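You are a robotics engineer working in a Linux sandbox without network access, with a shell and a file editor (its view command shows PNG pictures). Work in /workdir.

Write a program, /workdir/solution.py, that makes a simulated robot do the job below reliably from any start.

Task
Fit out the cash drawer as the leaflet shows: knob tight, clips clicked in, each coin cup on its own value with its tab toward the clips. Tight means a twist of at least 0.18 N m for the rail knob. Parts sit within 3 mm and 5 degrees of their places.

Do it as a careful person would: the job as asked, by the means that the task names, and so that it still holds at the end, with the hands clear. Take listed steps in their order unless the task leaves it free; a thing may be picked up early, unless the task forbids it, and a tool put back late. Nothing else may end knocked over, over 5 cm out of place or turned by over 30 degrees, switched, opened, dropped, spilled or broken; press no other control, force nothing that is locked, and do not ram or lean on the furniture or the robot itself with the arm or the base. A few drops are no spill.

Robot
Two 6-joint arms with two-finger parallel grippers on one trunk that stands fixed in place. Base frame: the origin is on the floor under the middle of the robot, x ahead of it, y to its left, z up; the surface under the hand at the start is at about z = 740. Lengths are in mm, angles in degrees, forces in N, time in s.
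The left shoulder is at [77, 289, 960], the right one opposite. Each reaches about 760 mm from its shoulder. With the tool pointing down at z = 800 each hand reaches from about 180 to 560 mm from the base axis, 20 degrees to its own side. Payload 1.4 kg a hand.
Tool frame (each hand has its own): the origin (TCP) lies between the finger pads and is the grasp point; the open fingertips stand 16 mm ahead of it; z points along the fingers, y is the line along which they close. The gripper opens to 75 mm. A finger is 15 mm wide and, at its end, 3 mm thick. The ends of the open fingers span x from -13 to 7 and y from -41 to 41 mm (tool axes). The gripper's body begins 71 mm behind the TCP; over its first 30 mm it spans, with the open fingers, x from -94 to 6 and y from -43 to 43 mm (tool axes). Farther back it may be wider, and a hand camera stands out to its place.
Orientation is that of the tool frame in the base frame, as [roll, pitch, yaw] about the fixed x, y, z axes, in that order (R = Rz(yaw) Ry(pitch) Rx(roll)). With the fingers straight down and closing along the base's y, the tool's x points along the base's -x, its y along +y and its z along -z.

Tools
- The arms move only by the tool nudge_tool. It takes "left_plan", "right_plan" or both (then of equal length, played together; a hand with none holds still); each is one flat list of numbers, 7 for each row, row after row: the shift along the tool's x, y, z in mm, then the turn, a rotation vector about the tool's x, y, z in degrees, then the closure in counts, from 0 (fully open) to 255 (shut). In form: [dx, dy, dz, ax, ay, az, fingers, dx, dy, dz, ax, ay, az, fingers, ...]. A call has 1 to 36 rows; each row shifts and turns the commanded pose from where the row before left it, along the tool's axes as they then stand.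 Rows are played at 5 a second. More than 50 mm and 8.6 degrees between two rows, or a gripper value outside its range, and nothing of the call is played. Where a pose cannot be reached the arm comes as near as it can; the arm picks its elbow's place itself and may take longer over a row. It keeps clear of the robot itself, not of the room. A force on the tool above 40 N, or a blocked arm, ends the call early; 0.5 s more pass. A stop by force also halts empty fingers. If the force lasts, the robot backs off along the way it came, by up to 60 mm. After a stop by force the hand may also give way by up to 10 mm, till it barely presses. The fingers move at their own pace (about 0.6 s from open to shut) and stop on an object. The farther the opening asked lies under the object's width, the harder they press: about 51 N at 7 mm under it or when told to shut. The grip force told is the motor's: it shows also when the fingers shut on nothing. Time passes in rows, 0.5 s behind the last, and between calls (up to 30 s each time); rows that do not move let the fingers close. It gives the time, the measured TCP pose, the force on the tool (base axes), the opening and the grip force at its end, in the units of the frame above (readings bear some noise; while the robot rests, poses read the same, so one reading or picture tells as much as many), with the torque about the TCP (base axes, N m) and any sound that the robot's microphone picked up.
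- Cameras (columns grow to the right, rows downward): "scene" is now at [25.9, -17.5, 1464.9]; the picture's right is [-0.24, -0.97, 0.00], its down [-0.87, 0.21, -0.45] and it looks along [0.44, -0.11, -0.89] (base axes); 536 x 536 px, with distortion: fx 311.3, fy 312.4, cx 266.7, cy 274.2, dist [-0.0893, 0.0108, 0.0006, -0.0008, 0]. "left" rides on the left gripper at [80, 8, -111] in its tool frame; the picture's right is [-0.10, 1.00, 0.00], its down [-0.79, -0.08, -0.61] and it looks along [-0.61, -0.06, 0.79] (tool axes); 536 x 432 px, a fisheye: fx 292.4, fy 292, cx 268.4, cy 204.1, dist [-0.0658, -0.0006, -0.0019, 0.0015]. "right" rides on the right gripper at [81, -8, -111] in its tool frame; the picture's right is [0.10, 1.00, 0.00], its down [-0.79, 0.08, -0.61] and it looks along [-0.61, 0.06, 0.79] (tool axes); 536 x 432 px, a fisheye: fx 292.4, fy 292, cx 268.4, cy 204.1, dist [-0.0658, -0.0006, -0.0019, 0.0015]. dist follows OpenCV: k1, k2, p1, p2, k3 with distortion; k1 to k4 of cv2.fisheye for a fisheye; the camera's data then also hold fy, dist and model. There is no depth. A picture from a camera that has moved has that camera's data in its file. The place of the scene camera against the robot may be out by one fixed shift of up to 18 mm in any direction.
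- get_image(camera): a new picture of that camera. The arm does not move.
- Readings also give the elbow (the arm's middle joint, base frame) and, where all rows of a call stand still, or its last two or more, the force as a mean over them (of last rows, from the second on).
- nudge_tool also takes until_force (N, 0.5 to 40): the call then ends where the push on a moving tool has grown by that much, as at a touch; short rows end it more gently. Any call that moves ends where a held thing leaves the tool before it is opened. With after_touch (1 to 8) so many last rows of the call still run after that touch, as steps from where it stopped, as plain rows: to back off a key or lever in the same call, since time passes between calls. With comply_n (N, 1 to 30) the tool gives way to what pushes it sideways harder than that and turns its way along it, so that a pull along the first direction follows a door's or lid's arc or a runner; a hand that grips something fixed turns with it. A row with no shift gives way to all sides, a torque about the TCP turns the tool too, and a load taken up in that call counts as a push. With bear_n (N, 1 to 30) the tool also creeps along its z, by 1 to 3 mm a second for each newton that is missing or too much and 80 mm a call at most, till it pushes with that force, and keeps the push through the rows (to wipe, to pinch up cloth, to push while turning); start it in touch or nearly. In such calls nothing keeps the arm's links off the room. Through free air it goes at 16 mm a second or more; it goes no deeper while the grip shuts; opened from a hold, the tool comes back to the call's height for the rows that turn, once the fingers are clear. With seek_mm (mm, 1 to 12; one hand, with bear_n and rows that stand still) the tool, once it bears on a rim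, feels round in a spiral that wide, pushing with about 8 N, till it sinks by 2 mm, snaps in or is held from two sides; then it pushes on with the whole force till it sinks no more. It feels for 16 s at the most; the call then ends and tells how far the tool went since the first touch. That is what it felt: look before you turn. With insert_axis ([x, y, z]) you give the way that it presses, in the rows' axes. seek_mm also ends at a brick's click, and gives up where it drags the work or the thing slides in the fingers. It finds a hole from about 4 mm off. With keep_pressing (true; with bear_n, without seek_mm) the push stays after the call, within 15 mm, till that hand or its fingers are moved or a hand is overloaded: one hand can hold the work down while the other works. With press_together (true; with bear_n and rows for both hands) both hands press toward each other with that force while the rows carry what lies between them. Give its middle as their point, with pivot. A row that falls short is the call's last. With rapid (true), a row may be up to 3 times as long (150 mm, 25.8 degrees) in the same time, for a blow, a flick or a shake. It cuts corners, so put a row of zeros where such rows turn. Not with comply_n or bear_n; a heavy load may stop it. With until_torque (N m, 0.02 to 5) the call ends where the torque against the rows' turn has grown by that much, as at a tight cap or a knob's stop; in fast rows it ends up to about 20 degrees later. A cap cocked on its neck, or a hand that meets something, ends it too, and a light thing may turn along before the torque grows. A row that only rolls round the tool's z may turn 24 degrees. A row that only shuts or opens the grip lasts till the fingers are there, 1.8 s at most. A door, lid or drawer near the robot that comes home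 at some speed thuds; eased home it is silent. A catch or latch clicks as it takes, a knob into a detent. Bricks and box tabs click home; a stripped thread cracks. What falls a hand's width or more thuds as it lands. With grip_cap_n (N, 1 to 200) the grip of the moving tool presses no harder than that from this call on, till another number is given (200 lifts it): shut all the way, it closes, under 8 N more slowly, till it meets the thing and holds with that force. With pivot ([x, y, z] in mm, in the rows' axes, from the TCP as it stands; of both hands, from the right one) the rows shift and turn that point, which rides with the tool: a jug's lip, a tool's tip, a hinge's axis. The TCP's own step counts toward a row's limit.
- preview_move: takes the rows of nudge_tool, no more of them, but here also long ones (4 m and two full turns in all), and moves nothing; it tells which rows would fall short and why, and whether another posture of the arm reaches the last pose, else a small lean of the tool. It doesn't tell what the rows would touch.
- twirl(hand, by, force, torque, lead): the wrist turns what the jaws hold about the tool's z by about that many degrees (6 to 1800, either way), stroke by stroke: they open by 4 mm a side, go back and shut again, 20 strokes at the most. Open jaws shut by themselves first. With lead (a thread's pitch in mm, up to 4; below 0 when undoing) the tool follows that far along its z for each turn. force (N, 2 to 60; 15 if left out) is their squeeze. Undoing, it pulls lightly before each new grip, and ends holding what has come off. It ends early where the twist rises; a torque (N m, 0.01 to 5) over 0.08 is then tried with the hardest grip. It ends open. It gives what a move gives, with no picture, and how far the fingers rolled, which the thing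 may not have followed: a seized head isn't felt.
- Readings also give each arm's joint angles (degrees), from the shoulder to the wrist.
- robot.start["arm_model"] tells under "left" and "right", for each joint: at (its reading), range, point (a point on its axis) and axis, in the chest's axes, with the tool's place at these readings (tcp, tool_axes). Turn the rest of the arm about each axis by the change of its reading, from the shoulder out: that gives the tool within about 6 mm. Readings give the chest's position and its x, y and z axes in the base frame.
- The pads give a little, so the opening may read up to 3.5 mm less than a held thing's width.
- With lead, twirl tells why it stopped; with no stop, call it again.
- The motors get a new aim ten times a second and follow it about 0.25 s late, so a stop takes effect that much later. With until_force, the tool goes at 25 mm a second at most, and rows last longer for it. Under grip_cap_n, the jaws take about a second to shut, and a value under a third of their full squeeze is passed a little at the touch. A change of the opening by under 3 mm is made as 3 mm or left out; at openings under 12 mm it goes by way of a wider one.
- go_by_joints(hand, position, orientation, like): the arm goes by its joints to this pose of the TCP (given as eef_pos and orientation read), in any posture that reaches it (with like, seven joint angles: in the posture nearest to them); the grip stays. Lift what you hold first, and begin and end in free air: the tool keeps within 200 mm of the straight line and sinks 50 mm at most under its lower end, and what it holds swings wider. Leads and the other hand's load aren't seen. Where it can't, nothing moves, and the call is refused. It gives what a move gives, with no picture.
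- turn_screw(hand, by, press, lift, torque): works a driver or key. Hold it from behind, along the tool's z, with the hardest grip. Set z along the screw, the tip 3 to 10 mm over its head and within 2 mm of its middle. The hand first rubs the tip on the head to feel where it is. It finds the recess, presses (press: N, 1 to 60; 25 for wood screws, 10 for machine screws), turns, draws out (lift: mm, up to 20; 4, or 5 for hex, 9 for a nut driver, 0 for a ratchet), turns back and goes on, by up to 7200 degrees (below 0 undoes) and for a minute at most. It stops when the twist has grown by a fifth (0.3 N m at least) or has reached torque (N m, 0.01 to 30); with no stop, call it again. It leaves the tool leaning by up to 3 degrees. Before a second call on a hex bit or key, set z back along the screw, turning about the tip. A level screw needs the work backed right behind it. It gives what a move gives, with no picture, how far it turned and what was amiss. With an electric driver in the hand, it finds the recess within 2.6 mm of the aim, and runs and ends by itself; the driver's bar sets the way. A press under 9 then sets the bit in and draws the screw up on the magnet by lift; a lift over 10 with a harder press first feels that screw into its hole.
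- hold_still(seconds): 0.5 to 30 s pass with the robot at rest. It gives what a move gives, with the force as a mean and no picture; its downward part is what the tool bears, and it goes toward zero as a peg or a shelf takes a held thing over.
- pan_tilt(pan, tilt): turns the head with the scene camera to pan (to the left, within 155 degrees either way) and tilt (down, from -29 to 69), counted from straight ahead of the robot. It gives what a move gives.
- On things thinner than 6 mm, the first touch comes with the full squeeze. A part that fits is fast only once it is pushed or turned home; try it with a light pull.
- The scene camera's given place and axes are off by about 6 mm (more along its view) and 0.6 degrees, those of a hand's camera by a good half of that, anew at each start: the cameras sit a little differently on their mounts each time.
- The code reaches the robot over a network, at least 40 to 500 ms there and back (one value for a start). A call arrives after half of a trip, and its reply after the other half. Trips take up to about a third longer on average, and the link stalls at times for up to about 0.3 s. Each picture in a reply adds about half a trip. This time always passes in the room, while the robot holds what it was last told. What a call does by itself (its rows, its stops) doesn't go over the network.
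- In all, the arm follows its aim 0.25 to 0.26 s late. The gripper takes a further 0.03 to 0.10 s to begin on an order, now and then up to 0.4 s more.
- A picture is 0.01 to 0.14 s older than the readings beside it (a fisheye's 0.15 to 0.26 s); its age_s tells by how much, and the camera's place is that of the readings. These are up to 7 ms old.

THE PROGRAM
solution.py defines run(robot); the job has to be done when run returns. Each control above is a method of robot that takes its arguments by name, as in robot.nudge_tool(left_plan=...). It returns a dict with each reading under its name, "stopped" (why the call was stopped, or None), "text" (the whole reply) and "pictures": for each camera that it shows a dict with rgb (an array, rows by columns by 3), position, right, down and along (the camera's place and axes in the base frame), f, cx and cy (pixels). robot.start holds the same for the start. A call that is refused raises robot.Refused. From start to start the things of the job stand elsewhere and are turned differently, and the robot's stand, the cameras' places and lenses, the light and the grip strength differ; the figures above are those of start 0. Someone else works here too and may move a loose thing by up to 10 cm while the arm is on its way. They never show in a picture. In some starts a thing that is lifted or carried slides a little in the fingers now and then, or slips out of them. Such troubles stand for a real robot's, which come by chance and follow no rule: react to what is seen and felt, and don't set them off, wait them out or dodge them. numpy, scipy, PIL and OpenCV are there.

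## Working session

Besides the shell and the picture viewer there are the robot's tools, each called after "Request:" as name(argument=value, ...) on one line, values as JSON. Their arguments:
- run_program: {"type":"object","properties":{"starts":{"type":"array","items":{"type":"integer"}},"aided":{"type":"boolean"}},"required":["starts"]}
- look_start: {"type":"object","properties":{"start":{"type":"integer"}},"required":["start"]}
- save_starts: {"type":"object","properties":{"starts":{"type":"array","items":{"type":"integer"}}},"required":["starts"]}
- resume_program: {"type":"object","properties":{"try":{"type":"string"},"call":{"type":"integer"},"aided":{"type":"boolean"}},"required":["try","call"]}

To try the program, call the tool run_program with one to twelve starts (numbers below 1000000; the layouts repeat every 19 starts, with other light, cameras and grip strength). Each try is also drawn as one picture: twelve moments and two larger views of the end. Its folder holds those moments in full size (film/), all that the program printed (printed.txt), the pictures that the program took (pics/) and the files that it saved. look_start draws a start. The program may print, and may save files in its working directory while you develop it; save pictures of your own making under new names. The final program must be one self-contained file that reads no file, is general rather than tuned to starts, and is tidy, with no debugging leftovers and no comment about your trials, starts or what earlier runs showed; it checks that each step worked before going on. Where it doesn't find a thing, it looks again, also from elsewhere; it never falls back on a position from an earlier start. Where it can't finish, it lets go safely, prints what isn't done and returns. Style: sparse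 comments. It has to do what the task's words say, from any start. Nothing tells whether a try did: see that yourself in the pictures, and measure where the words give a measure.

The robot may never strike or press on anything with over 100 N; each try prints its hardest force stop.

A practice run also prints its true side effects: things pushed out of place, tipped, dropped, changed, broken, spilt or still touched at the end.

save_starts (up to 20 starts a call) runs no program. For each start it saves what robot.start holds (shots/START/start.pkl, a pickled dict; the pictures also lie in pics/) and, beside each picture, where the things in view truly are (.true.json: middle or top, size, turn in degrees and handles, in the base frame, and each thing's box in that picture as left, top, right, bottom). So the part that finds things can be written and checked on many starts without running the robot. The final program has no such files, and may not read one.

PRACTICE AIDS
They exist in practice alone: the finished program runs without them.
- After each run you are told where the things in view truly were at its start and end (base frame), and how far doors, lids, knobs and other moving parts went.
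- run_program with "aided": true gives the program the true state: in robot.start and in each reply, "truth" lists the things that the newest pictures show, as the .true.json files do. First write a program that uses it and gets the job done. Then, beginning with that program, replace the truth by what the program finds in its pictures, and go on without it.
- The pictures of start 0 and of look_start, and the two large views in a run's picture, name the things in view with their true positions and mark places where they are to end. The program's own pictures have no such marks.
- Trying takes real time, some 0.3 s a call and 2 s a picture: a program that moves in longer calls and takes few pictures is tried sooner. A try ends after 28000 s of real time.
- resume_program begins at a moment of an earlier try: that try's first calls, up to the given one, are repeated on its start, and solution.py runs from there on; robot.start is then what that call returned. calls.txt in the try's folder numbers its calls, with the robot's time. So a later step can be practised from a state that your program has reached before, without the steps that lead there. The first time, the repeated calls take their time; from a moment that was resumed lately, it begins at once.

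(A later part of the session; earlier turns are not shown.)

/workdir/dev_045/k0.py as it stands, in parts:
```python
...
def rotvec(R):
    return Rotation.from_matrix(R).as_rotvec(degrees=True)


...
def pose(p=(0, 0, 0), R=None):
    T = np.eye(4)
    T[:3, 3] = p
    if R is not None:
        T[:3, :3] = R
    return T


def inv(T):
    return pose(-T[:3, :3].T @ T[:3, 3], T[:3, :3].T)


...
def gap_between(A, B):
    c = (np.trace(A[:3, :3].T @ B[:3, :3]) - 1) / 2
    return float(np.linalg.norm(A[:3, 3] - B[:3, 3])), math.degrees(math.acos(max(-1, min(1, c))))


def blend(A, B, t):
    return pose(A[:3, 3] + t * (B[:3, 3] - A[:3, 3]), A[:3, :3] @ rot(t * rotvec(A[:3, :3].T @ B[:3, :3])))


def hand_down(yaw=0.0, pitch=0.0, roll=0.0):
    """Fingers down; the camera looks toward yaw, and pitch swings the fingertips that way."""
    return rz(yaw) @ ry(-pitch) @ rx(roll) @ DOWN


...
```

View /workdir/v/a.png

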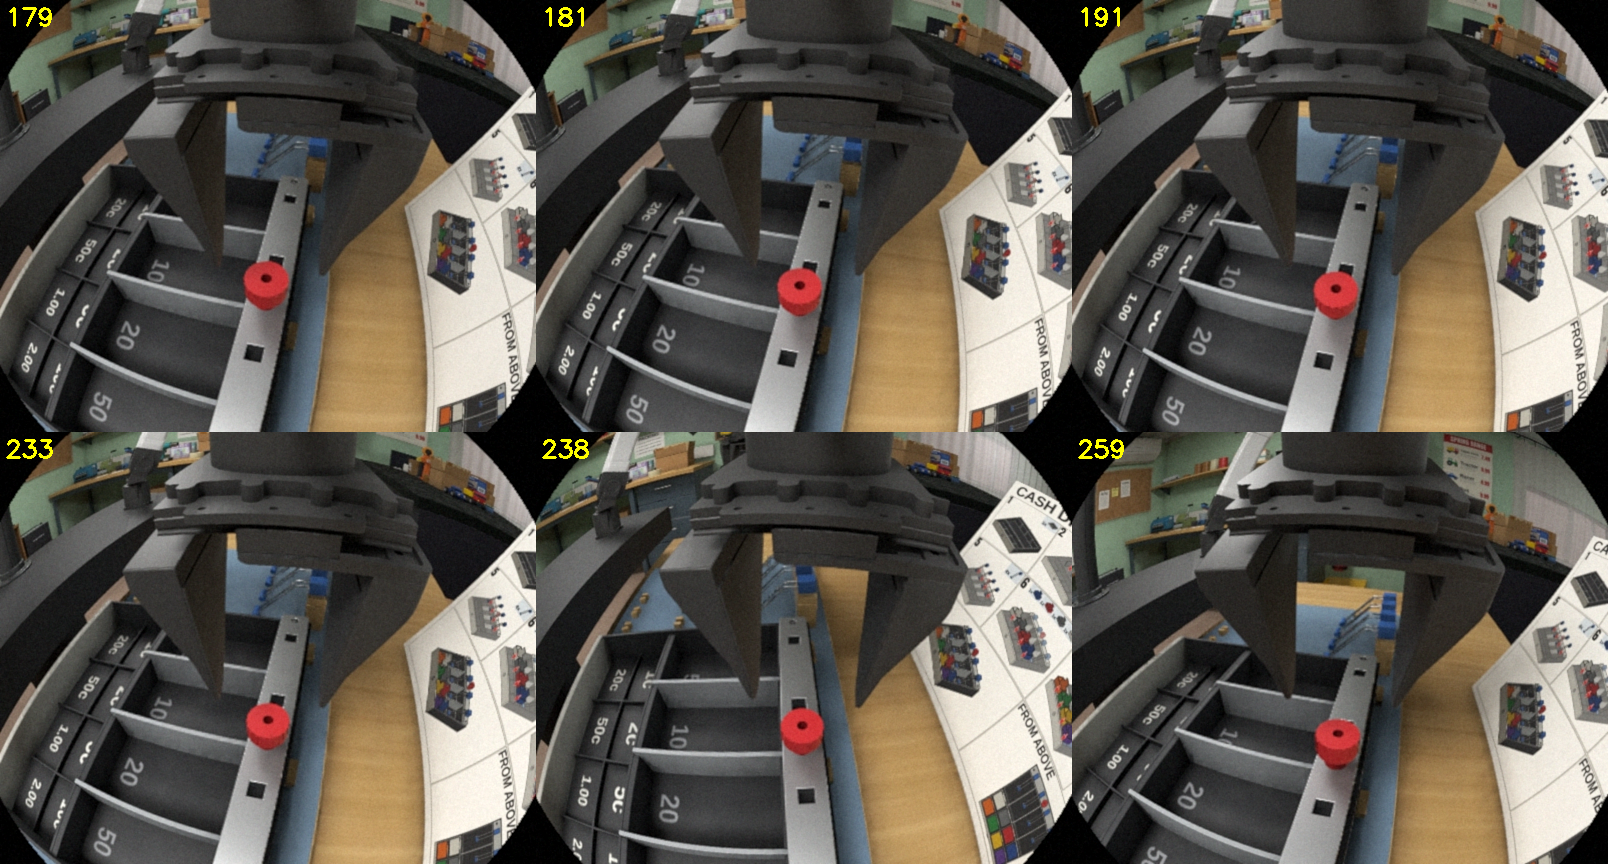

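```bash
cd /workdir && for r in runs/04[0-4]_* runs/03[6-9]_*; do [ -f $r/log.txt ] && echo "$r $(grep -c ' stroke ' $r/log.txt) astray $(grep -c astray $r/log.txt) | $(grep ' STROKE' $r/log.txt | head -1 | cut -d' ' -f4-5) | $(grep ' stroke ' $r/log.txt | sed -n '1p;$p' | sed 's/.*\[/[/' | tr '\n' ' ')"; done | cut -c1-200
```

```text
runs/040_start29 0 astray 0 |  | 
runs/041_start22 18 astray 0 | right 17 | [ 0.7  0.2  1.7 -0.1 -0.3 -0.6] [-0.5 -1.5 -0.8  0.2  1.  -3.6] 
runs/041_start25 15 astray 2 | right 20 | [ 0.3  0.3  1.   0.1 -0.2 -0.5] [ 0.7  1.9 -1.1  0.3 -0.2 -4.6] 
runs/041_start29 1 astray 0 | left 20 | [-6.   7.7 -9.4  2.9  1.8 -0.2] [-6.   7.7 -9.4  2.9  1.8 -0.2] 
runs/041_start32 15 astray 0 | right 20 | [ 0.9  0.2  0.4  0.3 -0.3 -0.8] [-3.3  0.9 -3.5  0.3  0.8 -4.9] 
runs/041_start38 15 astray 0 | right 20 | [ 0.2 -0.1  0.5 -0.1 -0.4 -0.6] [-1.9  1.1  1.5  0.4  0.7 -3.7] 
runs/041_start39 15 astray 1 | right 20 | [-0.7  1.4  1.7  0.5  0.1 -0.6] [-0.3  1.1 -0.8 -0.1 -0.1 -4. ] 
runs/041_start40 26 astray 0 | left 12 | [ 0.2  2.   0.5  0.5  0.2 -0.9] [-2.2 -2.1 -0.3  0.7  1.  -2.8] 
runs/041_start42 22 astray 5 | right 14 | [-0.5 -0.   0.1  0.1  0.3 -1.2] [ 0.1 -0.8 -0.6  0.3  0.2 -3.3] 
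runs/041_start43 22 astray 1 | left 14 | [ 0.4 -0.6  0.1  0.  -0.3 -0.1] [-2.8 -2.   0.4  0.6  1.  -2.7] 
runs/041_start48 26 astray 5 | left 20 | [-4.5  5.1 -5.6  2.1  1.5 -0.6] [ 1.5 -1.7 -0.4  0.1  0.3 -3.1] 
runs/041_start52 22 astray 0 | right 14 | [-0.1 -1.   1.3 -0.2  0.2 -0.8] [ 0.4 -2.4 -0.2  0.3  0.3 -3.3] 
runs/041_start53 18 astray 2 | left 17 | [ 0.7 -1.8  3.2 -0.8  0.1 -0.2] [ 0.9 -1.5 -0.9  0.   0.6 -2. ] 
runs/042_start29 0 astray 0 |  | 
runs/043_start29 15 astray 5 | left 20 | [-1.3 -0.8  0.8 -0.7  0.2 -0.4] [ 1.4 -4.1  3.2 -1.2 -1.4 -3.1] 
runs/043_start43 42 astray 13 | left 14 | [ 1.   1.2  1.2  0.6 -0.5  0.2] [-3.4 -0.8  0.   0.8  1.  -2.1] 
runs/043_start44 15 astray 6 | right 20 | [ 1.5 -0.5  3.3 -0.6 -0.9 -0.4] [ 0.7  1.1  0.1  0.5 -0.1 -4.2] 
runs/043_start45 32 astray 15 | right 12 | [ 0.8 -1.8  2.1 -0.3 -0.1 -0.3] [ 0.3 -2.7 -1.7 -0.5  1.6 -3.2] 
runs/043_start46 0 astray 0 |  | 
runs/043_start47 18 astray 0 | right 17 | [ 0.6 -1.3  0.4  0.  -0.2 -0.9] [ 1.7  0.3 -0.4 -0.2  0.2 -2.8] 
runs/043_start48 16 astray 11 | left 20 | [-0.3  1.6  3.4 -0.1 -0.1 -1.2] [-0.7  2.7  0.2  0.6 -0.7 -3. ] 
runs/043_start49 17 astray 3 | left 17 | [-1.1  0.6  1.1  0.2  0.  -0.1] [ 0.   0.1 -1.2 -0.  -0.9 -2.2] 
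runs/043_start50 20 astray 3 | left 20 | [ 2.2  2.6  0.9  1.2 -0.1 -0.6] [-1.1 -0.1 -0.9  0.4  0.3 -4.1] 
runs/043_start54 15 astray 0 | right 20 | [-0.6 -0.1  0.9  0.1  0.5 -0.6] [-2.6 -1.2  2.1 -0.1  0.5 -3.7] 
runs/043_start55 15 astray 0 | right 20 | [ 0.3  0.9  0.8  0.3  0.1 -0.9] [-2.1  0.5 -2.1  0.2  0.6 -4.2] 
runs/043_start56 17 astray 7 | right 20 | [ 2.9 -2.   3.  -0.4 -0.8 -0.5] [-0.1 -1.7 -0.3 -0.8  1.4 -4.9] 
runs/044_start43 0 astray 0 |  | 
runs/036_start24 0 astray 0 |  | 
runs/037_start19 15 astray 0 | right 20 | [ 1.3 -0.7  0.2  0.2  0.1 -0.6] [ 3.6  2.6 -0.4  0.5 -0.9 -3.4] 
runs/037_start21 22 astray 0 | right 14 | [ 1.3 -1.8  0.1 -0.3 -0.7 -0.9] [ 2.3 -0.  -0.4 -0.   0.4 -2.9] 
runs/037_start22 18 astray 0 | right 17 | [ 1.9 -1.9  0.2 -0.6 -0.7 -0.7] [ 2.9 -0.5 -1.7  0.2  0.1 -3.3] 
runs/037_start23 22 astray 0 | right 14 | [ 0.4  0.3  0.7  0.   0.2 -0.9] [-0.6 -2.6 -0.5  0.   1.  -4. ] 
runs/037_start24 25 astray 0 | left 12 | [ 0.3 -0.5 -0.1 -0.3 -0.1 -0.5] [ 0.2 -1.5  1.2  0.2 -0.3 -2.4] 
runs/037_start25 15 astray 0 | right 20 | [ 1.1 -0.5 -0.1 -0.1 -0.4 -0.8] [ 2.   3.1  0.5  0.3 -0.4 -4.5] 
runs/037_start26 25 astray 0 | right 12 | [ 0.7 -0.9 -0.4  0.3  0.  -1. ] [ 2.5 -1.8  2.   0.4 -0.6 -2.6] 
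runs/037_start27 18 astray 0 | right 17 | [-0.9 -0.5  0.1 -0.1  0.2 -0.4] [ 0.8 -1.7  1.5 -0.1  0.5 -4.3] 
runs/037_start28 15 astray 0 | right 20 | [ 1.5 -1.2  0.4 -0.5 -0.5 -0.4] [ 5.  -0.8 -0.2  0.3 -1.  -3. ] 
runs/037_start29 20 astray 0 | left 20 | [-2.3  7.9 -9.7  2.6  1.3 -0.3] [-1.1 -1.1 -0.2  0.3  0.1 -2.7] 
runs/037_start33 22 astray 0 | right 14 | [ 0.3 -1.1 -1.7 -0.2 -0.2 -0.8] [ 3.2 -0.1 -0.9  0.3 -0.  -3.8] 
runs/037_start34 18 astray 0 | left 17 | [-0.7  0.8 -0.1 -0.   0.2 -0.6] [-1.6 -2.1 -0.7  0.5  1.1 -2.7] 
runs/038_start22 0 astray 0 |  | 
runs/039_start22 18 astray 0 | right 17 | [-1.   0.4 -1.7  0.3  0.4 -0.7] [ 1.4 -1.1 -1.   0.   0.4 -3.4] 
runs/039_start25 15 astray 0 | right 20 | [-0.4 -0.4  0.6 -0.  -0.1 -0.5] [-1.1  0.8  1.9  0.2 -0.1 -5.1] 
runs/039_start26 25 astray 0 | right 12 | [ 0.  -1.3  0.2 -0.3 -0.4 -1.2] [ 1.9 -0.2 -1.6  0.4  0.5 -2.9] 
runs/039_start27 18 astray 0 | right 17 | [-0.1 -1.5  0.9 -0.2  0.  -0.7] [ 0.4 -0.6  0.1  0.1  0.2 -4.1] 
runs/039_start28 15 astray 0 | right 20 | [ 0.9 -0.8  2.1 -0.6 -0.5 -0.2] [ 1.7 -1.1  0.9  0.6 -0.2 -4.3] 
runs/039_start29 17 astray 0 | left 20 | [-4.5  3.8 -8.6  2.   1.3 -0.2] [-2.2  0.1 -0.8  0.2  1.1 -1.7] 
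runs/039_start30 18 astray 0 | left 17 | [-0.4  1.  -0.9  0.3  0.2 -0.5] [-2.3 -1.6 -1.5  0.2  1.1 -3.3] 
runs/039_start31 15 astray 0 | left 20 | [ 0.8  1.   0.7  0.7 -0.2 -0.6] [ 0.4  2.5  1.3  0.3 -0.3 -5.1] 
runs/039_start32 15 astray 0 | right 20 | [ 0.8  0.4 -0.   0.2 -0.4 -0.7] [ 0.8  2.1 -0.6  0.4 -0.  -4.6] 
runs/039_start35 15 astray 0 | right 20 | [ 0.3  0.1  0.   0.3  0.  -0.6] [ 1.5  3.2  1.6  0.5 -0.4 -4.1] 
runs/039_start36 15 astray 0 | right 20 | [-0.7 -0.5  2.6 -0.   0.  -0.2] [-1.   1.   1.  -0.1  0.  -3.2] 
runs/039_start37 15 astray 0 | right 20 | [-1.1  0.1 -0.2 -0.2  0.1 -0.4] [-0.8  0.7 -1.3 -0.1  0.4 -4.1] 
```

```bash
cd /workdir && cat dev/k0.py dev/k2.py; grep -n "def call" -A22 dev/c1.py
```

```text
"""Fits out the cash drawer: dividers, rail, knob, clips and coin cups, in the leaflet's order.

Parts and hands are located by fitting edge models to the cameras' pictures. Each part is planned from where it lies
to its place, felt into it, and looked at again before the next one. Lengths are in mm, angles in degrees."""
import functools
import math
import time

import cv2
import numpy as np
from scipy.optimize import linprog, nnls
from scipy.spatial.transform import Rotation

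X, Y, Z = np.eye(3)
DOWN = np.diag([-1.0, 1.0, -1.0])


def rot(v):
    return cv2.Rodrigues(np.radians(np.asarray(v, float)))[0]


def rotvec(R):
    return Rotation.from_matrix(R).as_rotvec(degrees=True)


def rx(a):
    c, s = math.cos(math.radians(a)), math.sin(math.radians(a))
    return np.array([[1, 0, 0], [0, c, -s], [0, s, c]])


def ry(a):
    c, s = math.cos(math.radians(a)), math.sin(math.radians(a))
    return np.array([[c, 0, s], [0, 1, 0], [-s, 0, c]])


def rz(a):
    c, s = math.cos(math.radians(a)), math.sin(math.radians(a))
    return np.array([[c, -s, 0], [s, c, 0], [0, 0, 1]])


def pose(p=(0, 0, 0), R=None):
    T = np.eye(4)
    T[:3, 3] = p
    if R is not None:
        T[:3, :3] = R
    return T


def inv(T):
    return pose(-T[:3, :3].T @ T[:3, 3], T[:3, :3].T)


def apply(T, P):
    return np.asarray(P, float) @ T[:3, :3].T + T[:3, 3]


def shifted(T, d):
    T = T.copy()
    T[..., :3, 3] += d
    return T


def unit(v):
    return np.asarray(v, float) / np.linalg.norm(v)


def wrap(a):
    return (a + 180.0) % 360.0 - 180.0


def heading(v):
    return math.degrees(math.atan2(v[1], v[0]))


def gap_between(A, B):
    c = (np.trace(A[:3, :3].T @ B[:3, :3]) - 1) / 2
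    return float(np.linalg.norm(A[:3, 3] - B[:3, 3])), math.degrees(math.acos(max(-1, min(1, c))))


def blend(A, B, t):
    return pose(A[:3, 3] + t * (B[:3, 3] - A[:3, 3]), A[:3, :3] @ rot(t * rotvec(A[:3, :3].T @ B[:3, :3])))


def hand_down(yaw=0.0, pitch=0.0, roll=0.0):
    """Fingers down; the camera looks toward yaw, and pitch swings the fingertips that way."""
    return rz(yaw) @ ry(-pitch) @ rx(roll) @ DOWN


UPPER, FORE, FORE_RISE, WRIST = 264.0, 245.0, 60.0, 74.0
TCP_FROM_WRIST = np.array([44.0, 0.0, 166.3])
LOW = np.array([-140.0, -88, 2, -88, -88, -118])
HIGH = np.array([140.0, 118, 175, 85, 88, 118])


def forward(side, q):
    """q: base yaw, shoulder, elbow, wrist pitch, wrist yaw, roll, alike for both arms."""
    R0 = rz(q[0])
    p = np.array([60.0, 300.0 * side, 960.0]) + R0 @ (20 * X + ry(q[1]) @ (UPPER * Z))
    p = p + R0 @ ry(q[1] + q[2] - 90) @ np.array([FORE, 0, FORE_RISE])
    R = R0 @ ry(q[1] + q[2] + q[3] - 180)
    p = p - R @ (WRIST * Z)
    R = R @ rx(q[4]) @ rz(q[5]) @ DOWN
    return pose(p + R @ TCP_FROM_WRIST, R)


def inverse(side, T):
    """Joint angles for one tool pose or an array of them; the elbow is straight where the arm is too short."""
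    R = T[..., :3, :3]
    w = T[..., :3, 3] - R @ TCP_FROM_WRIST - (60.0, 300.0 * side, 960.0)
    yaw = np.arctan2(w[..., 1], w[..., 0])
    c, s = np.cos(yaw)[..., None], np.sin(yaw)[..., None]
    ahead, across = c * R[..., 0, :] + s * R[..., 1, :], c * R[..., 1, :] - s * R[..., 0, :]
    lean = np.arctan2(-ahead[..., 2], -R[..., 2, 2])
    sway, roll = np.arcsin(np.clip(across[..., 2], -1, 1)), np.arctan2(-across[..., 0], across[..., 1])
    r, h = np.hypot(w[..., 0], w[..., 1]) - 20 + WRIST * np.sin(lean), w[..., 2] + WRIST * np.cos(lean)
    fore = math.hypot(FORE, FORE_RISE)
    c = (r * r + h * h - UPPER ** 2 - fore ** 2) / (2 * UPPER * fore)
    bend = np.arccos(np.clip(c, -1, 1))
    shoulder = np.arctan2(r, h) - np.arctan2(fore * np.sin(bend), UPPER + fore * np.cos(bend))
    elbow = bend + math.atan2(FORE_RISE, FORE)
    return wrap(np.degrees(np.stack([yaw, shoulder, elbow, lean + np.pi - shoulder - elbow, sway, roll], -1)))


def slack(q):
    """Degrees left to the nearest joint limit or to the stretched elbow; below 0 is out of reach."""
    return np.minimum(np.minimum(q - LOW, HIGH - q).min(-1), (q[..., 2] - 23) / 2)


class Posture:
    """Kalman filter for where a hand truly is in the station's frame, given its joint readings.

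    State: joint offsets (6), sag of the pitch joints (3), shift and turn of the arm's foot (6),
    of the tool (6), and a rest that holds only near the present pose (6)."""

    SPREAD = np.repeat((0.9, 3.0, 0.3, 11.0, 0.8, 1.2, 0.3, 0.7, 0.15), 3)

    def __init__(self, side, station):
        self.side, self.frame, self.foot = side, inv(station), np.array([60.0, 300.0 * side, 960.0])
        self.state, self.cov, self.last = np.zeros(27), np.diag(self.SPREAD ** 2), None
        self.state[6:9], self.state[13] = (0.3, 0.5, 1.0), -1.0
        self.settle()

    def settle(self):
        self.base, self.tool = self.frame @ twist(self.state[9:15], self.foot), twist(self.state[15:21], np.zeros(3))
        self.from_base, self.from_tool = inv(self.base), inv(self.tool)
        self.rest_turn = rot(self.state[24:27])

    def bend(self, q, T):
        a, b, c = np.radians((q[..., 0], q[..., 1], q[..., 1] + q[..., 2] - 90))
        weight = T[..., :2, 3] - 110 * T[..., :2, 2] - self.foot[:2]
        lever = weight[..., 0] * np.cos(a) + weight[..., 1] * np.sin(a) - 20
        forearm = lever - UPPER * np.sin(b)
        hand = forearm - FORE * np.cos(c) - FORE_RISE * np.sin(c)
        bend = self.state[:6] + 0 * q
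        bend[..., 1:4] += self.state[6:9] * np.stack([lever, forearm, hand], -1) / 300
        return bend

    def true(self, q):
        T = self.base @ forward(self.side, q + self.bend(q, forward(self.side, q))) @ self.tool
        return pose(T[:3, 3] + self.state[21:24], self.rest_turn @ T[:3, :3])

    def joints(self, W):
        """Joint readings at which the hand is truly at W, one pose or an array of them."""
        W = shifted(W, -self.state[21:24])
        W[..., :3, :3] = self.rest_turn.T @ W[..., :3, :3]
        T = self.from_base @ W @ self.from_tool
        q = inverse(self.side, T)
        return q - self.bend(q, T)

    def foresee(self, q):
        """The hand's pose at q, its change with the state, and the root of its covariance."""
        if self.last is not None:
            keep = math.exp(-np.abs(q - self.last).sum() / 60)
            self.state[21:] *= keep
            self.cov[21:] *= keep
            self.cov[:, 21:] *= keep
            self.cov[21:, 21:] += np.diag(self.SPREAD[21:] ** 2 * (1.05 - keep ** 2))
        self.last, state, H = q, self.state, []
        for step in np.vstack([np.eye(27) * 0.01, np.zeros(27)]):
            self.state = state + step
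            self.settle()
            H.append(self.true(q))
        W = H.pop()
        self.H = np.array([np.r_[T[:3, 3] - W[:3, 3], rotvec(T[:3, :3] @ W[:3, :3].T)] for T in H]).T / 0.01
        self.root = np.linalg.cholesky(self.H @ self.cov @ self.H.T)
        return W

    def learn(self, z, information):
        """z: the hand's error in units of the root; information: its inverse covariance, the prior's included."""
        gain = self.cov @ self.H.T @ np.linalg.inv(self.root).T
        self.state = self.state + gain @ z
        self.cov = self.cov - gain @ (np.eye(6) - np.linalg.inv(information)) @ gain.T
        self.settle()

    def doubt(self, shift, turn):
        """Allows for a station that may have slid."""
        self.cov[9:15, 9:15] += np.diag((shift, shift, 0.2, 0.02, 0.02, turn)) ** 2
21:    def call(self, name, **arguments):
22-        try:
23-            reply = getattr(self.robot, name)(**arguments)
24-        except self.robot.Refused as refusal:
25-            raise Trouble(refusal) from None
26-        self.clicks += any("heard" in line and ("snap" in line or "click" in line) for line in reply["text"].splitlines())
27-        for arm in self.arms if "left_eef_pos" in reply else ():
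28-            arm.read(reply)
29-        return reply
30-
31-    def other(self, arm):
32-        return self.arms[arm is self.arms[0]]
33-
34-    def holder(self, thing):
35-        return next((arm for arm in self.arms if arm.held is thing), None)
36-
37-    def lying(self, but=None):
38-        return [t for t in self.things if t is not but and t.T is not None and not self.holder(t)]
39-
40-    def standing(self, but=None):
41-        """All but the hands and what they hold."""
42-        return self.fixed + [self.trunk] + [t.body for t in self.lying(but)]
43-
```

```bash
cd /workdir && for r in 043_start45 043_start48; do echo == $r; grep -E " stroke | STROKE|astray|approach|STOP|TROUBLE" runs/$r/log.txt | awk '/STROKE/{f=1} f' | head -60 | cut -c1-150; done
```

```text
== 043_start45
242 #133 STROKE right 12 [18.6 62.7 48.8 41.1 34.5 44.6] [ 32.5  59.5  55.3  35.  -31.8 -37.9]
253 #137 approach 15 [ 1.8  0.8 -2.8 -0.1  0.1  0.4] [-1.7 -0.8  2.2]
254 #138 approach 0 [-0.   0.4  1.5  0.2 -0.   0.2] [0.6 0.4 3.9]
267 #141 stroke 11 most 0.00 0.03 24.1 [ 0.8 -1.8  2.1 -0.3 -0.1 -0.3]
287 #147 stroke 11 most 0.00 0.11 23.9 [-1.7  0.6 -0.9  0.1  0.3 -0.4]
307 #153 stroke 11 most 0.00 0.1 23.5 [-0.3 -0.2  0.2 -0.   0.3 -0.9]
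326 #159 stroke 11 most 0.00 0.08 23.3 [-1.  -0.2 -0.5  0.1  0.5 -0.2]
346 #165 stroke 11 most 0.00 0.14 23.3 [-1.7  0.2 -0.4  0.1  0.7 -0.2]
366 #171 stroke 11 most 0.00 0.1 23.1 [-3.2  0.6 -2.1  0.4  1.1  0.5]
383 #178 stroke 11 most 0.00 0.07 23.3 [-3.1 -0.2 -1.2  0.1  1.1 -0.5]
396 #182 stroke 11 most 0.00 0.12 23.1 [-2.9  0.1 -2.6  0.   1.1  0.1]
410 #186 stroke 11 most 0.00 0.09 23.1 [-2.5  0.3 -2.8  0.   0.8  0.3]
424 #190 stroke 11 most 0.00 0.11 23.1 [-2.6 -0.  -2.5  0.1  1.  -0.2]
438 #194 stroke 11 most 0.00 0.08 23.1 [-2.7 -0.  -2.5 -0.   0.9  0.1]
453 #198 stroke 11 most 0.00 0.06 23.1 [-2.7  0.3 -2.6 -0.1  0.8  0. ]
459 #200 astray [ 0.2 -3.3 -3.9 -0.9  0.1  0.9]
464 #205 approach 15 [ 2.5 -3.  -2.5 -0.9 -0.2  0.5] [0.5 0.5 1.8]
465 #206 approach 0 [ 1.6 -0.2 -0.5 -0.4 -0.7  0.2] [-2.1  0.1  2. ]
472 #208 stroke 11 most 0.00 0.11 23.1 [-0.2 -0.6 -0.7 -0.1  0.2 -0.5]
486 #212 stroke 11 most 0.00 0.09 23.1 [-2.2 -0.3 -1.9 -0.3  0.4 -0.2]
500 #216 stroke 11 most 0.00 0.11 23.1 [-2.3 -0.4 -1.9 -0.1  0.7  0.6]
514 #220 stroke 11 most 0.00 0.07 23.1 [-2.3 -0.3 -1.3 -0.1  0.4  0.2]
520 #222 astray [ 0.7 -4.8 -4.1 -0.9  0.1  0.8]
524 #226 approach 15 [ 3.4 -3.9 -4.2 -1.1 -0.4  0.4] [3.1 0.7 1.6]
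525 #227 approach 15 [-0.9 -2.8 -0.6 -0.7  0.1 -0. ] [-13.3  -3.9  -0.2]
526 #228 approach 0 [ 1.7  1.5  0.8  0.1 -0.2  0.1] [-7.4 -0.5  1.2]
527 #229 approach 0 [-1.2  0.4  0.7  0.   0.   0.1] [-7.7 -2.2  0.1]
536 #231 stroke 11 most 0.00 0.1 23.1 [-0.1 -1.1 -0.2 -0.4  0.  -0.2]
543 #233 astray [ 0.8 -3.9 -4.4 -1.   0.   0.3]
547 #237 approach 15 [ 1.3 -3.5 -4.9 -1.4 -0.4  0.5] [-0.1 -0.8  3.1]
548 #238 approach 15 [-0.  -1.8  0.4 -0.6  0.  -0.1] [-7.7 -1.3  0.3]
549 #239 approach 0 [ 1.4  0.1 -1.1  0.1 -0.2  0. ] [0.3 0.3 2.3]
556 #241 stroke 11 most 0.00 0.01 23.3 [ 0.8 -1.5 -1.2 -0.2 -0.  -0.2]
571 #246 stroke 11 most 0.00 0.1 23.1 [-3.  -1.2 -2.8 -0.2  1.   0.6]
578 #249 astray [ 1.7 -4.1 -4.2 -1.2 -0.   0.7]
582 #253 approach 15 [ 1.4 -7.  -4.3 -1.4 -0.3  0. ] [-3.6 -1.1  1.8]
583 #254 approach 15 [ 0.6 -0.2  0.3 -0.6 -0.4  0.1] [-5.1 -2.   1.1]
584 #255 approach 0 [ 2.   1.1  0.3  0.1  0.  -0. ] [6.7 2.5 0.3]
592 #257 stroke 11 most 0.00 0.05 23.1 [ 3.3 -2.7  1.8 -0.3 -0.8 -0.1]
600 #260 astray [ 2.3 -6.8 -4.7 -1.1 -0.1  0.4]
604 #264 approach 15 [ 0.8 -6.1 -8.8 -1.3 -0.3  0.1] [0.8 1.3 2.4]
605 #265 approach 15 [ 3.1 -0.4  2.7 -0.4 -0.5  0.2] [10.   3.7 -1.2]
606 #266 approach 0 [ 0.3  0.1 -0.6 -0.1 -0.4 -0.2] [4.1 1.8 0.2]
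614 #268 stroke 11 most 0.00 0.09 23.3 [ 0.8 -2.1 -0.1 -0.4 -0.2  0.3]
620 #270 astray [ 2.2 -6.4 -5.2 -1.2 -0.   0.8]
624 #274 approach 15 [ 0.7 -3.7 -4.7 -1.2 -0.3  0.5] [1.2 0.6 1.7]
625 #275 approach 15 [ 0.2 -2.6 -0.5 -0.6 -0.4 -0.1] [-1.6 -0.3  2.6]
626 #276 approach 0 [ 1.8 -1.1  0.4 -0.3 -0.1  0.1] [0.  0.1 2.1]
634 #278 stroke 11 most 0.00 0.09 23.1 [ 0.  -1.7 -0.4  0.1 -0.   0. ]
640 #280 astray [ 2.7 -8.1 -5.  -1.1 -0.1  0.5]
644 #284 approach 15 [ 3.9 -5.8 -5.4 -1.  -0.1  0.3] [3.5 1.8 1.9]
645 #285 approach 15 [ 1.2 -3.  -0.1 -0.5 -0.3 -0. ] [-7.4 -2.   1. ]
646 #286 approach 0 [ 0.8 -2.2 -1.  -0.3 -0.1  0.1] [-0.6  0.4  1.3]
647 #287 approach 0 [-0.6 -1.3  1.6 -0.2 -0.1  0.1] [-8.  -1.9  0.9]
648 #288 approach 0 [-1.  -1.1  0.7 -0.   0.1 -0.3] [-12.   -2.2   0.2]
656 #290 stroke 11 most 0.00 0.04 23.3 [-0.6 -1.9 -1.1 -0.2  0.2  0.8]
662 #292 astray [ 2.  -8.6 -4.3 -1.2 -0.2  0.4]
666 #296 approach 15 [ 2.3 -7.6 -7.2 -1.3 -0.2  0.1] [0.6 0.2 1.9]
667 #297 approach 15 [-0.8 -2.1  0.1 -0.6 -0.2  0.2] [-0.9  0.1  1. ]
668 #298 approach 0 [ 1.8 -1.8  1.9 -0.1 -0.3 -0.1] [7.4 1.7 0.6]
== 043_start48
240 #132 STROKE left 20 [-36.5  58.8  49.5  60.7  38.   81.3] [-20.   58.7  50.   60.6 -36.5 -84.2]
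245 #135 approach 15 [ 3.   0.2  1.2 -0.4 -0.7  0.2] [ 5.1 -3.9  0.9]
246 #136 approach 0 [ 0.3  0.1  1.5 -0.  -0.2 -0.1] [ 8.3 -6.9  0.2]
268 #140 stroke 19 most 0.00 0.05 23.4 [-0.3  1.6  3.4 -0.1 -0.1 -1.2]
303 #149 stroke 19 most 0.00 0.11 24.5 [-0.5  2.1  1.5  0.3  0.  -0.9]
335 #157 stroke 19 most 0.00 0.15 24.6 [-0.6  2.   3.1 -0.3  0.1 -1.2]
370 #166 stroke 19 most 0.00 0.11 23.1 [-0.1  1.9  0.5 -0.1  0.  -1.7]
403 #174 stroke 19 most 0.00 0.02 23.5 [-0.9  0.6  0.7 -0.6  0.6 -0.9]
415 #178 astray [3.2 4.  0.4 0.3 0.1 0.4]
418 #182 approach 15 [ 4.5  2.4  2.9 -0.2 -0.6 -0.2] [ 6.1 -6.9 -0.7]
419 #183 approach 15 [-0.4  1.5 -0.8  0.1  0.3  0.2] [ 8.4 -8.7 -0.9]
420 #184 approach 0 [ 0.3 -1.5  1.6 -0.2 -0.1  0.1] [ 7.3 -6.6  0.7]
421 #185 approach 0 [-1.4  0.9 -3.4  0.2  0.4  0.1] [ 4.6 -5.  -0.7]
422 #186 approach 0 [ 1.2 -0.7  1.4 -0.2 -0.1  0.1] [-4.8  5.3 -0.4]
434 #189 stroke 19 most 0.00 0.06 24.6 [ 1.4  3.8 -0.4  0.2 -0.1 -1.4]
446 #193 astray [ 3.3  4.6  0.6  0.2 -0.1  0.2]
451 #198 approach 15 [ 5.5  3.6  3.3 -0.4 -0.3  0.3] [ 7.9 -7.3 -0.1]
451 #199 approach 15 [-1.4  2.  -3.6  0.2  0.6 -0.2] [-7.9  7.3 -1.7]
452 #200 approach 15 [ 0.8 -0.8  3.8 -0.3 -0.  -0. ] [ 9.5 -9.  -0.3]
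453 #201 approach 0 [-1.5 -0.2 -3.8  0.1  0.1 -0.2] [ 3.8 -4.8  1.4]
454 #202 approach 0 [-0.3 -0.7 -0.  -0.1 -0.2 -0.2] [ 3.2 -2.8  0.2]
466 #205 stroke 19 most 0.00 0.11 23.8 [ 0.9  3.4  2.6 -0.5  0.2 -1.3]
478 #209 astray [ 2.9  5.1  1.6 -0.   0.   0.2]
482 #213 approach 15 [ 3.2  3.4  4.1 -0.3 -0.3  0. ] [ 8.2 -8.6 -0.6]
483 #214 approach 15 [-0.7  1.9 -1.1 -0.   0.3 -0.1] [ 8.9 -8.6 -0.4]
483 #215 approach 0 [ 1.6 -0.2  1.  -0.2 -0.  -0.1] [ 7.9 -7.9  0.2]
496 #218 stroke 19 most 0.00 0.05 23.0 [ 0.8  2.5 -1.2 -0.3  0.1 -1.1]
507 #221 astray [ 2.9  4.9  0.7  0.3 -0.2  0.2]
511 #225 approach 15 [ 4.3  3.6  3.   0.1 -0.   0.1] [ 7.3 -6.7 -0.7]
512 #226 approach 15 [-0.1  1.4 -1.8  0.4  0.4  0.1] [-8.   6.  -1.4]
512 #227 approach 0 [ 1.3 -0.9  2.7 -0.4 -0.5  0.1] [ 7.  -7.2  0.1]
513 #228 approach 0 [-0.8 -1.   0.5 -0.1 -0.1 -0.1] [ 5.9 -5.9  0.4]
526 #231 stroke 19 most 0.00 0.03 24.4 [ 1.4  4.1 -1.1  0.2 -0.  -1.2]
537 #235 astray [2.8 5.3 1.6 0.2 0.  0.4]
542 #240 approach 15 [ 4.8  3.9  3.8 -0.2 -0.3  0. ] [ 6.9 -8.3  0.2]
542 #241 approach 15 [-1.2  2.1 -2.9  0.3  0.4 -0.1] [-9.5  6.6  0. ]
543 #242 approach 0 [ 1.5 -1.2  3.3 -0.2 -0.3 -0.2] [ 7.3 -6.9  0.1]
544 #243 approach 0 [-1.8  1.1 -2.8  0.2  0.4 -0.1] [-8.4  7.  -0.9]
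545 #244 approach 0 [-0.1 -0.3  1.4 -0.2 -0.2  0.2] [ 8.  -7.5  0.4]
557 #247 stroke 19 most 0.00 0.1 24.6 [ 0.9  2.9  2.1 -0.6 -0.  -1.5]
568 #250 astray [2.2 5.4 1.  0.3 0.2 0.2]
572 #254 approach 15 [ 4.7  4.1  2.8 -0.1 -0.3  0.1] [ 8.  -7.5 -0.4]
573 #255 approach 15 [-1.7  2.4 -1.2  0.2  0.3 -0. ] [-8.5  7.4 -0.5]
574 #256 approach 0 [ 1.8 -2.1  2.6 -0.2 -0.3 -0.1] [ 7.3 -7.7 -1.3]
574 #257 approach 0 [-1.5  1.  -2.1  0.3  0.3 -0. ] [-8.3  5.8 -0.9]
587 #260 stroke 19 most 0.00 0.09 23.0 [ 1.4  3.8 -1.2 -0.  -0.  -1.1]
598 #264 astray [ 2.9  5.6  1.   0.2 -0.   0.2]
603 #268 approach 15 [ 3.6  3.8  5.  -0.1 -0.4 -0.1] [ 7.  -7.2  0.4]
604 #269 approach 15 [ 0.   1.3 -1.1  0.1  0.  -0.2] [-8.   7.6 -1.5]
604 #270 approach 0 [ 1.5 -0.9  0.7 -0.1 -0.3  0.2] [ 8.2 -8.4 -0.2]
617 #273 stroke 19 most 0.00 0.06 24.2 [ 1.2  2.8  2.  -0.5 -0.1 -1.4]
627 #276 astray [ 2.9  5.5  2.   0.1 -0.2  0.3]
632 #281 approach 15 [ 4.1  3.7  4.4 -0.1 -0.4  0.3] [ 9.3 -8.8 -0.5]
632 #282 approach 15 [-0.9  3.  -1.6  0.1  0.3 -0.3] [-10.    7.   -0.3]
633 #283 approach 0 [ 1.4 -1.9  1.2 -0.2 -0.2 -0.3] [ 3.4 -4.1  0.1]
646 #286 stroke 19 most 0.00 0.12 24.8 [ 0.9  2.6  2.7 -0.6  0.  -1. ]
656 #289 astray [ 4.1  4.1  2.4  0.2 -0.2  0.1]
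660 #293 approach 15 [ 4.3  3.9  4.5 -0.1 -0.5  0. ] [ 8.1 -8.5 -0.6]
661 #294 approach 15 [ 0.8  0.8  1.3 -0.   0.  -0. ] [ 5.8 -6.7 -0.7]
662 #295 approach 0 [ 0.7  0.1  1.3 -0.2 -0.1 -0.1] [ 7.6 -8.2 -0.5]
```

```bash
cd /workdir && cat > dev/e16.py <<'E'


def run(robot):
    np.set_printoptions(precision=2, suppress=True, linewidth=200)
    def reading(r):
        return pose(r["right_eef_pos"], Rotation.from_euler("xyz", r["right_orientation"], degrees=True).as_matrix())
    S = dict(aim=reading(robot.start), now=reading(robot.start))
    def play(poses, closure=80.0, **options):
        rows, last = [], S["aim"]
        for T in poses:
            far, turn = gap_between(last, T)
            count = max(1, math.ceil(far / 45), math.ceil(turn / 8.4))
            rows += [blend(last, T, (i + 1) / count) for i in range(count)]
            last = T
        for first in range(0, len(rows), 36):
            plan, last = [], S["aim"]
            for T in rows[first:first + 36]:
                step, last = inv(last) @ T, T
                plan += [*map(float, step[:3, 3]), *map(float, rotvec(step[:3, :3])), closure]
            r = robot.nudge_tool(right_plan=plan, **options)
            S["aim"], S["now"], S["r"] = last, reading(r), r
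            if r["stopped"] or "reach" in r["text"]:
                print("STOP", r["stopped"], r["text"][:300])
    def miss():
        return np.r_[S["now"][:3, 3] - S["aim"][:3, 3], rotvec(S["now"][:3, :3] @ S["aim"][:3, :3].T)]
    def at(yaw, dz=0):
        R = hand_down(yaw, 7.5)
        return pose(np.array([437, -150, 900 + dz]) - 10 * R[:, 2], R)
    play([at(0, 40), at(50, 40), at(100)])
    print("first", miss())
    print(S["r"]["text"])
    for name, step, opt, grip in (("plain8", 8, {}, 0), ("fine", 4, {}, 0), ("torque8", 8, dict(until_torque=2.0), 0), ("torque4", 4, dict(until_torque=2.0), 0), ("grip", 8, {}, 1)):
        for k in range(4):
            if grip:
                play([S["aim"]], 255.0)
            play([at(y, -2) for y in np.arange(100, -53, -step)], 255.0 if grip else 80.0, **opt)
            m = miss()
            if grip:
                play([S["aim"]], 80.0)
            play([at(y) for y in np.arange(-52, 101, 8)])
            print(name, k, m, miss(), S["r"]["time_s"])
E
cat dev/k0.py dev/e16.py > solution.py && python -m py_compile solution.py
```

```text
(no output)
```

Request:
run_program(starts=[1], aided=true)

```text
start 1: the program ran to its end; ended at 234 s after 57 calls; force stops 0; side effects: none; picture: runs/047_start1/film.png
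truly, at the start (base frame, mm): note divider middle [240.0, 75.0, 774.0], turned -90.0 degrees; note divider middle [240.0, 115.0, 774.0], turned -90.0 degrees; note divider middle [240.0, 155.0, 774.0], turned -90.0 degrees; clip rail middle [325.0, 260.0, 767.0], turned 0.0 degrees; coin cup middle [354.0, -466.0, 780.0], turned 178.0 degrees; coin cup middle [389.0, -586.0, 776.0], turned -13.0 degrees; coin cup middle [445.0, -480.0, 780.0], turned -90.0 degrees; coin cup middle [205.0, -375.0, 780.0], turned -90.0 degrees; coin cup middle [207.0, -587.0, 776.0], turned 71.0 degrees; coin cup middle [484.0, -379.0, 780.0], turned -53.0 degrees; coin cup middle [205.0, -480.0, 780.0], turned -90.0 degrees; coin cup middle [365.0, -375.0, 780.0], turned -90.0 degrees; rail knob middle [331.0, 44.0, 767.0], turned -157.0 degrees; note clip middle [425.0, 204.0, 787.0], turned -90.0 degrees; note clip middle [424.0, 160.0, 787.0], turned -90.0 degrees; note clip middle [425.0, 116.0, 787.0], turned -90.0 degrees
truly, at the end (base frame, mm): note divider middle [240.0, 75.0, 774.0], turned -90.0 degrees; note divider middle [240.0, 115.0, 774.0], turned -90.0 degrees; note divider middle [240.0, 155.0, 774.0], turned -90.0 degrees; clip rail middle [325.0, 260.0, 767.0], turned 0.0 degrees; coin cup middle [354.0, -466.0, 780.0], turned 178.0 degrees; coin cup middle [389.0, -586.0, 776.0], turned -13.0 degrees; coin cup middle [445.0, -480.0, 780.0], turned -90.0 degrees; coin cup middle [205.0, -375.0, 780.0], turned -90.0 degrees; coin cup middle [207.0, -587.0, 776.0], turned 71.0 degrees; coin cup middle [484.0, -379.0, 780.0], turned -53.0 degrees; coin cup middle [205.0, -480.0, 780.0], turned -90.0 degrees; coin cup middle [365.0, -375.0, 780.0], turned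 -90.0 degrees; rail knob middle [331.0, 44.0, 767.0], turned -157.0 degrees; note clip middle [425.0, 204.0, 787.0], turned -90.0 degrees; note clip middle [424.0, 160.0, 787.0], turned -90.0 degrees; note clip middle [425.0, 116.0, 787.0], turned -90.0 degrees
, 0.4, 179.7]
left_force: [-0.4, -0.4, 0.1]
left_torque: [-0.01, 0.04, 0.0]
left_finger_gap: 75.1
left_grasp_force: 0.1
left_joint angles: [44.2, 17.3, 0.0, 84.0, 78.3, 90.2, 43.9]
left_elbow: [130.9, 231.1, 1212.0]
right_eef_pos: [437.2, -152.2, 908.5]
right_orientation: [179.7, 7.2, -80.3]
right_force: [6.3, 2.0, 1.5]
right_torque: [-0.07, 0.04, -0.07]
right_finger_gap: 51.0
right_grasp_force: 0.1
right_joint angles: [24.5, 31.8, 0.0, 79.1, 67.5, 83.0, -75.1]
right_elbow: [205.0, -234.0, 1183.9]
right joints allow a turn about the tool's z of: [200.0, -40.0]
chest position: [0.0, -0.1, 960.1]
chest axes: [[1.0, 0.0, 0.0], [0.0, 1.0, 0.0], [0.0, 0.0, 1.0]]
head pan, tilt: [-23.7, 64.6]
plain8 0 [ 0.2   1.07 -0.61  0.25  0.33  0.29] [ 0.97 -0.61 -1.41 -0.38 -0.17 -0.31] 12.9
plain8 1 [-1.1   0.27 -0.61  0.22  0.05  0.41] [-0.03 -0.41 -1.51 -0.31  0.05 -0.39] 22.1
plain8 2 [-1.8   0.47 -0.41  0.16  0.12  0.3 ] [ 0.57 -1.31 -0.51 -0.36 -0.26 -0.63] 31.4
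plain8 3 [-0.3   0.07 -0.91  0.24  0.19  0.5 ] [ 0.87 -1.21 -0.31 -0.2  -0.03 -0.2 ] 40.6
fine 0 [-0.5  -0.23 -0.91  0.44  0.09  0.43] [-0.23 -1.31 -1.01 -0.1  -0.02 -0.4 ] 54.3
fine 1 [-1.   -1.13 -0.61  0.08  0.06 -0.  ] [-0.33 -2.81 -1.61 -0.38 -0.16 -0.91] 67.9
fine 2 [-2.   -1.13 -1.21  0.24  0.18 -0.2 ] [-0.63 -2.31 -0.61 -0.3  -0.05 -0.9 ] 81.5
fine 3 [-2.1  -1.43 -0.31  0.44  0.09 -0.37] [-1.23 -1.81 -0.91 -0.02  0.1  -1.09] 95.2
torque8 0 [-2.7  -1.63 -1.21  0.24  0.18 -0.6 ] [-1.43 -2.11  0.59 -0.2  -0.03 -1.1 ] 104.3
torque8 1 [-2.1  -0.53 -1.11  0.19  0.4  -0.53] [-1.93 -2.71 -1.01 -0.23  0.16 -1.07] 113.5
torque8 2 [-2.2  -1.63 -0.71  0.46  0.23 -0.39] [-2.03 -1.91 -0.71 -0.1  -0.02 -1.2 ] 122.8
torque8 3 [-3.6  -2.43  0.69  0.44  0.09 -0.27] [-1.63 -3.11 -1.21 -0.18 -0.13 -1.31] 132.0
torque4 0 [-5.4  -2.43 -0.81  0.48  0.37 -0.7 ] [-3.13 -4.21 -0.11 -0.1  -0.02 -1.3 ] 145.6
torque4 1 [-4.   -2.63 -0.01  0.18  0.26 -0.61] [-3.73 -4.51 -0.31 -0.2  -0.03 -1.6 ] 159.1
torque4 2 [-3.6  -1.83 -0.01  0.24  0.18 -1.1 ] [-2.83 -3.61 -1.01 -0.08 -0.11 -1.61] 172.7
torque4 3 [-5.1  -2.53 -0.31  0.38  0.16 -1.09] [-3.53 -4.11 -0.41 -0.07 -0.21 -1.73] 186.4
grip 0 [-4.1  -1.93  0.39  0.44  0.09 -0.97] [-4.63 -3.71 -1.41 -0.1  -0.02 -1.9 ] 198.2
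grip 1 [-3.4  -3.03 -0.81  0.38  0.16 -1.29] [-2.93 -4.61 -1.11 -0.08 -0.11 -2.11] 210.2
grip 2 [-4.5  -1.93 -0.81  0.3   0.1  -1.09] [-4.73 -3.41 -0.51 -0.27 -0.24 -2.03] 222.3
grip 3 [-5.4  -3.53  0.49  0.44  0.08 -1.27] [-4.13 -4.51 -0.21 -0.    0.   -1.9 ] 234.1
```

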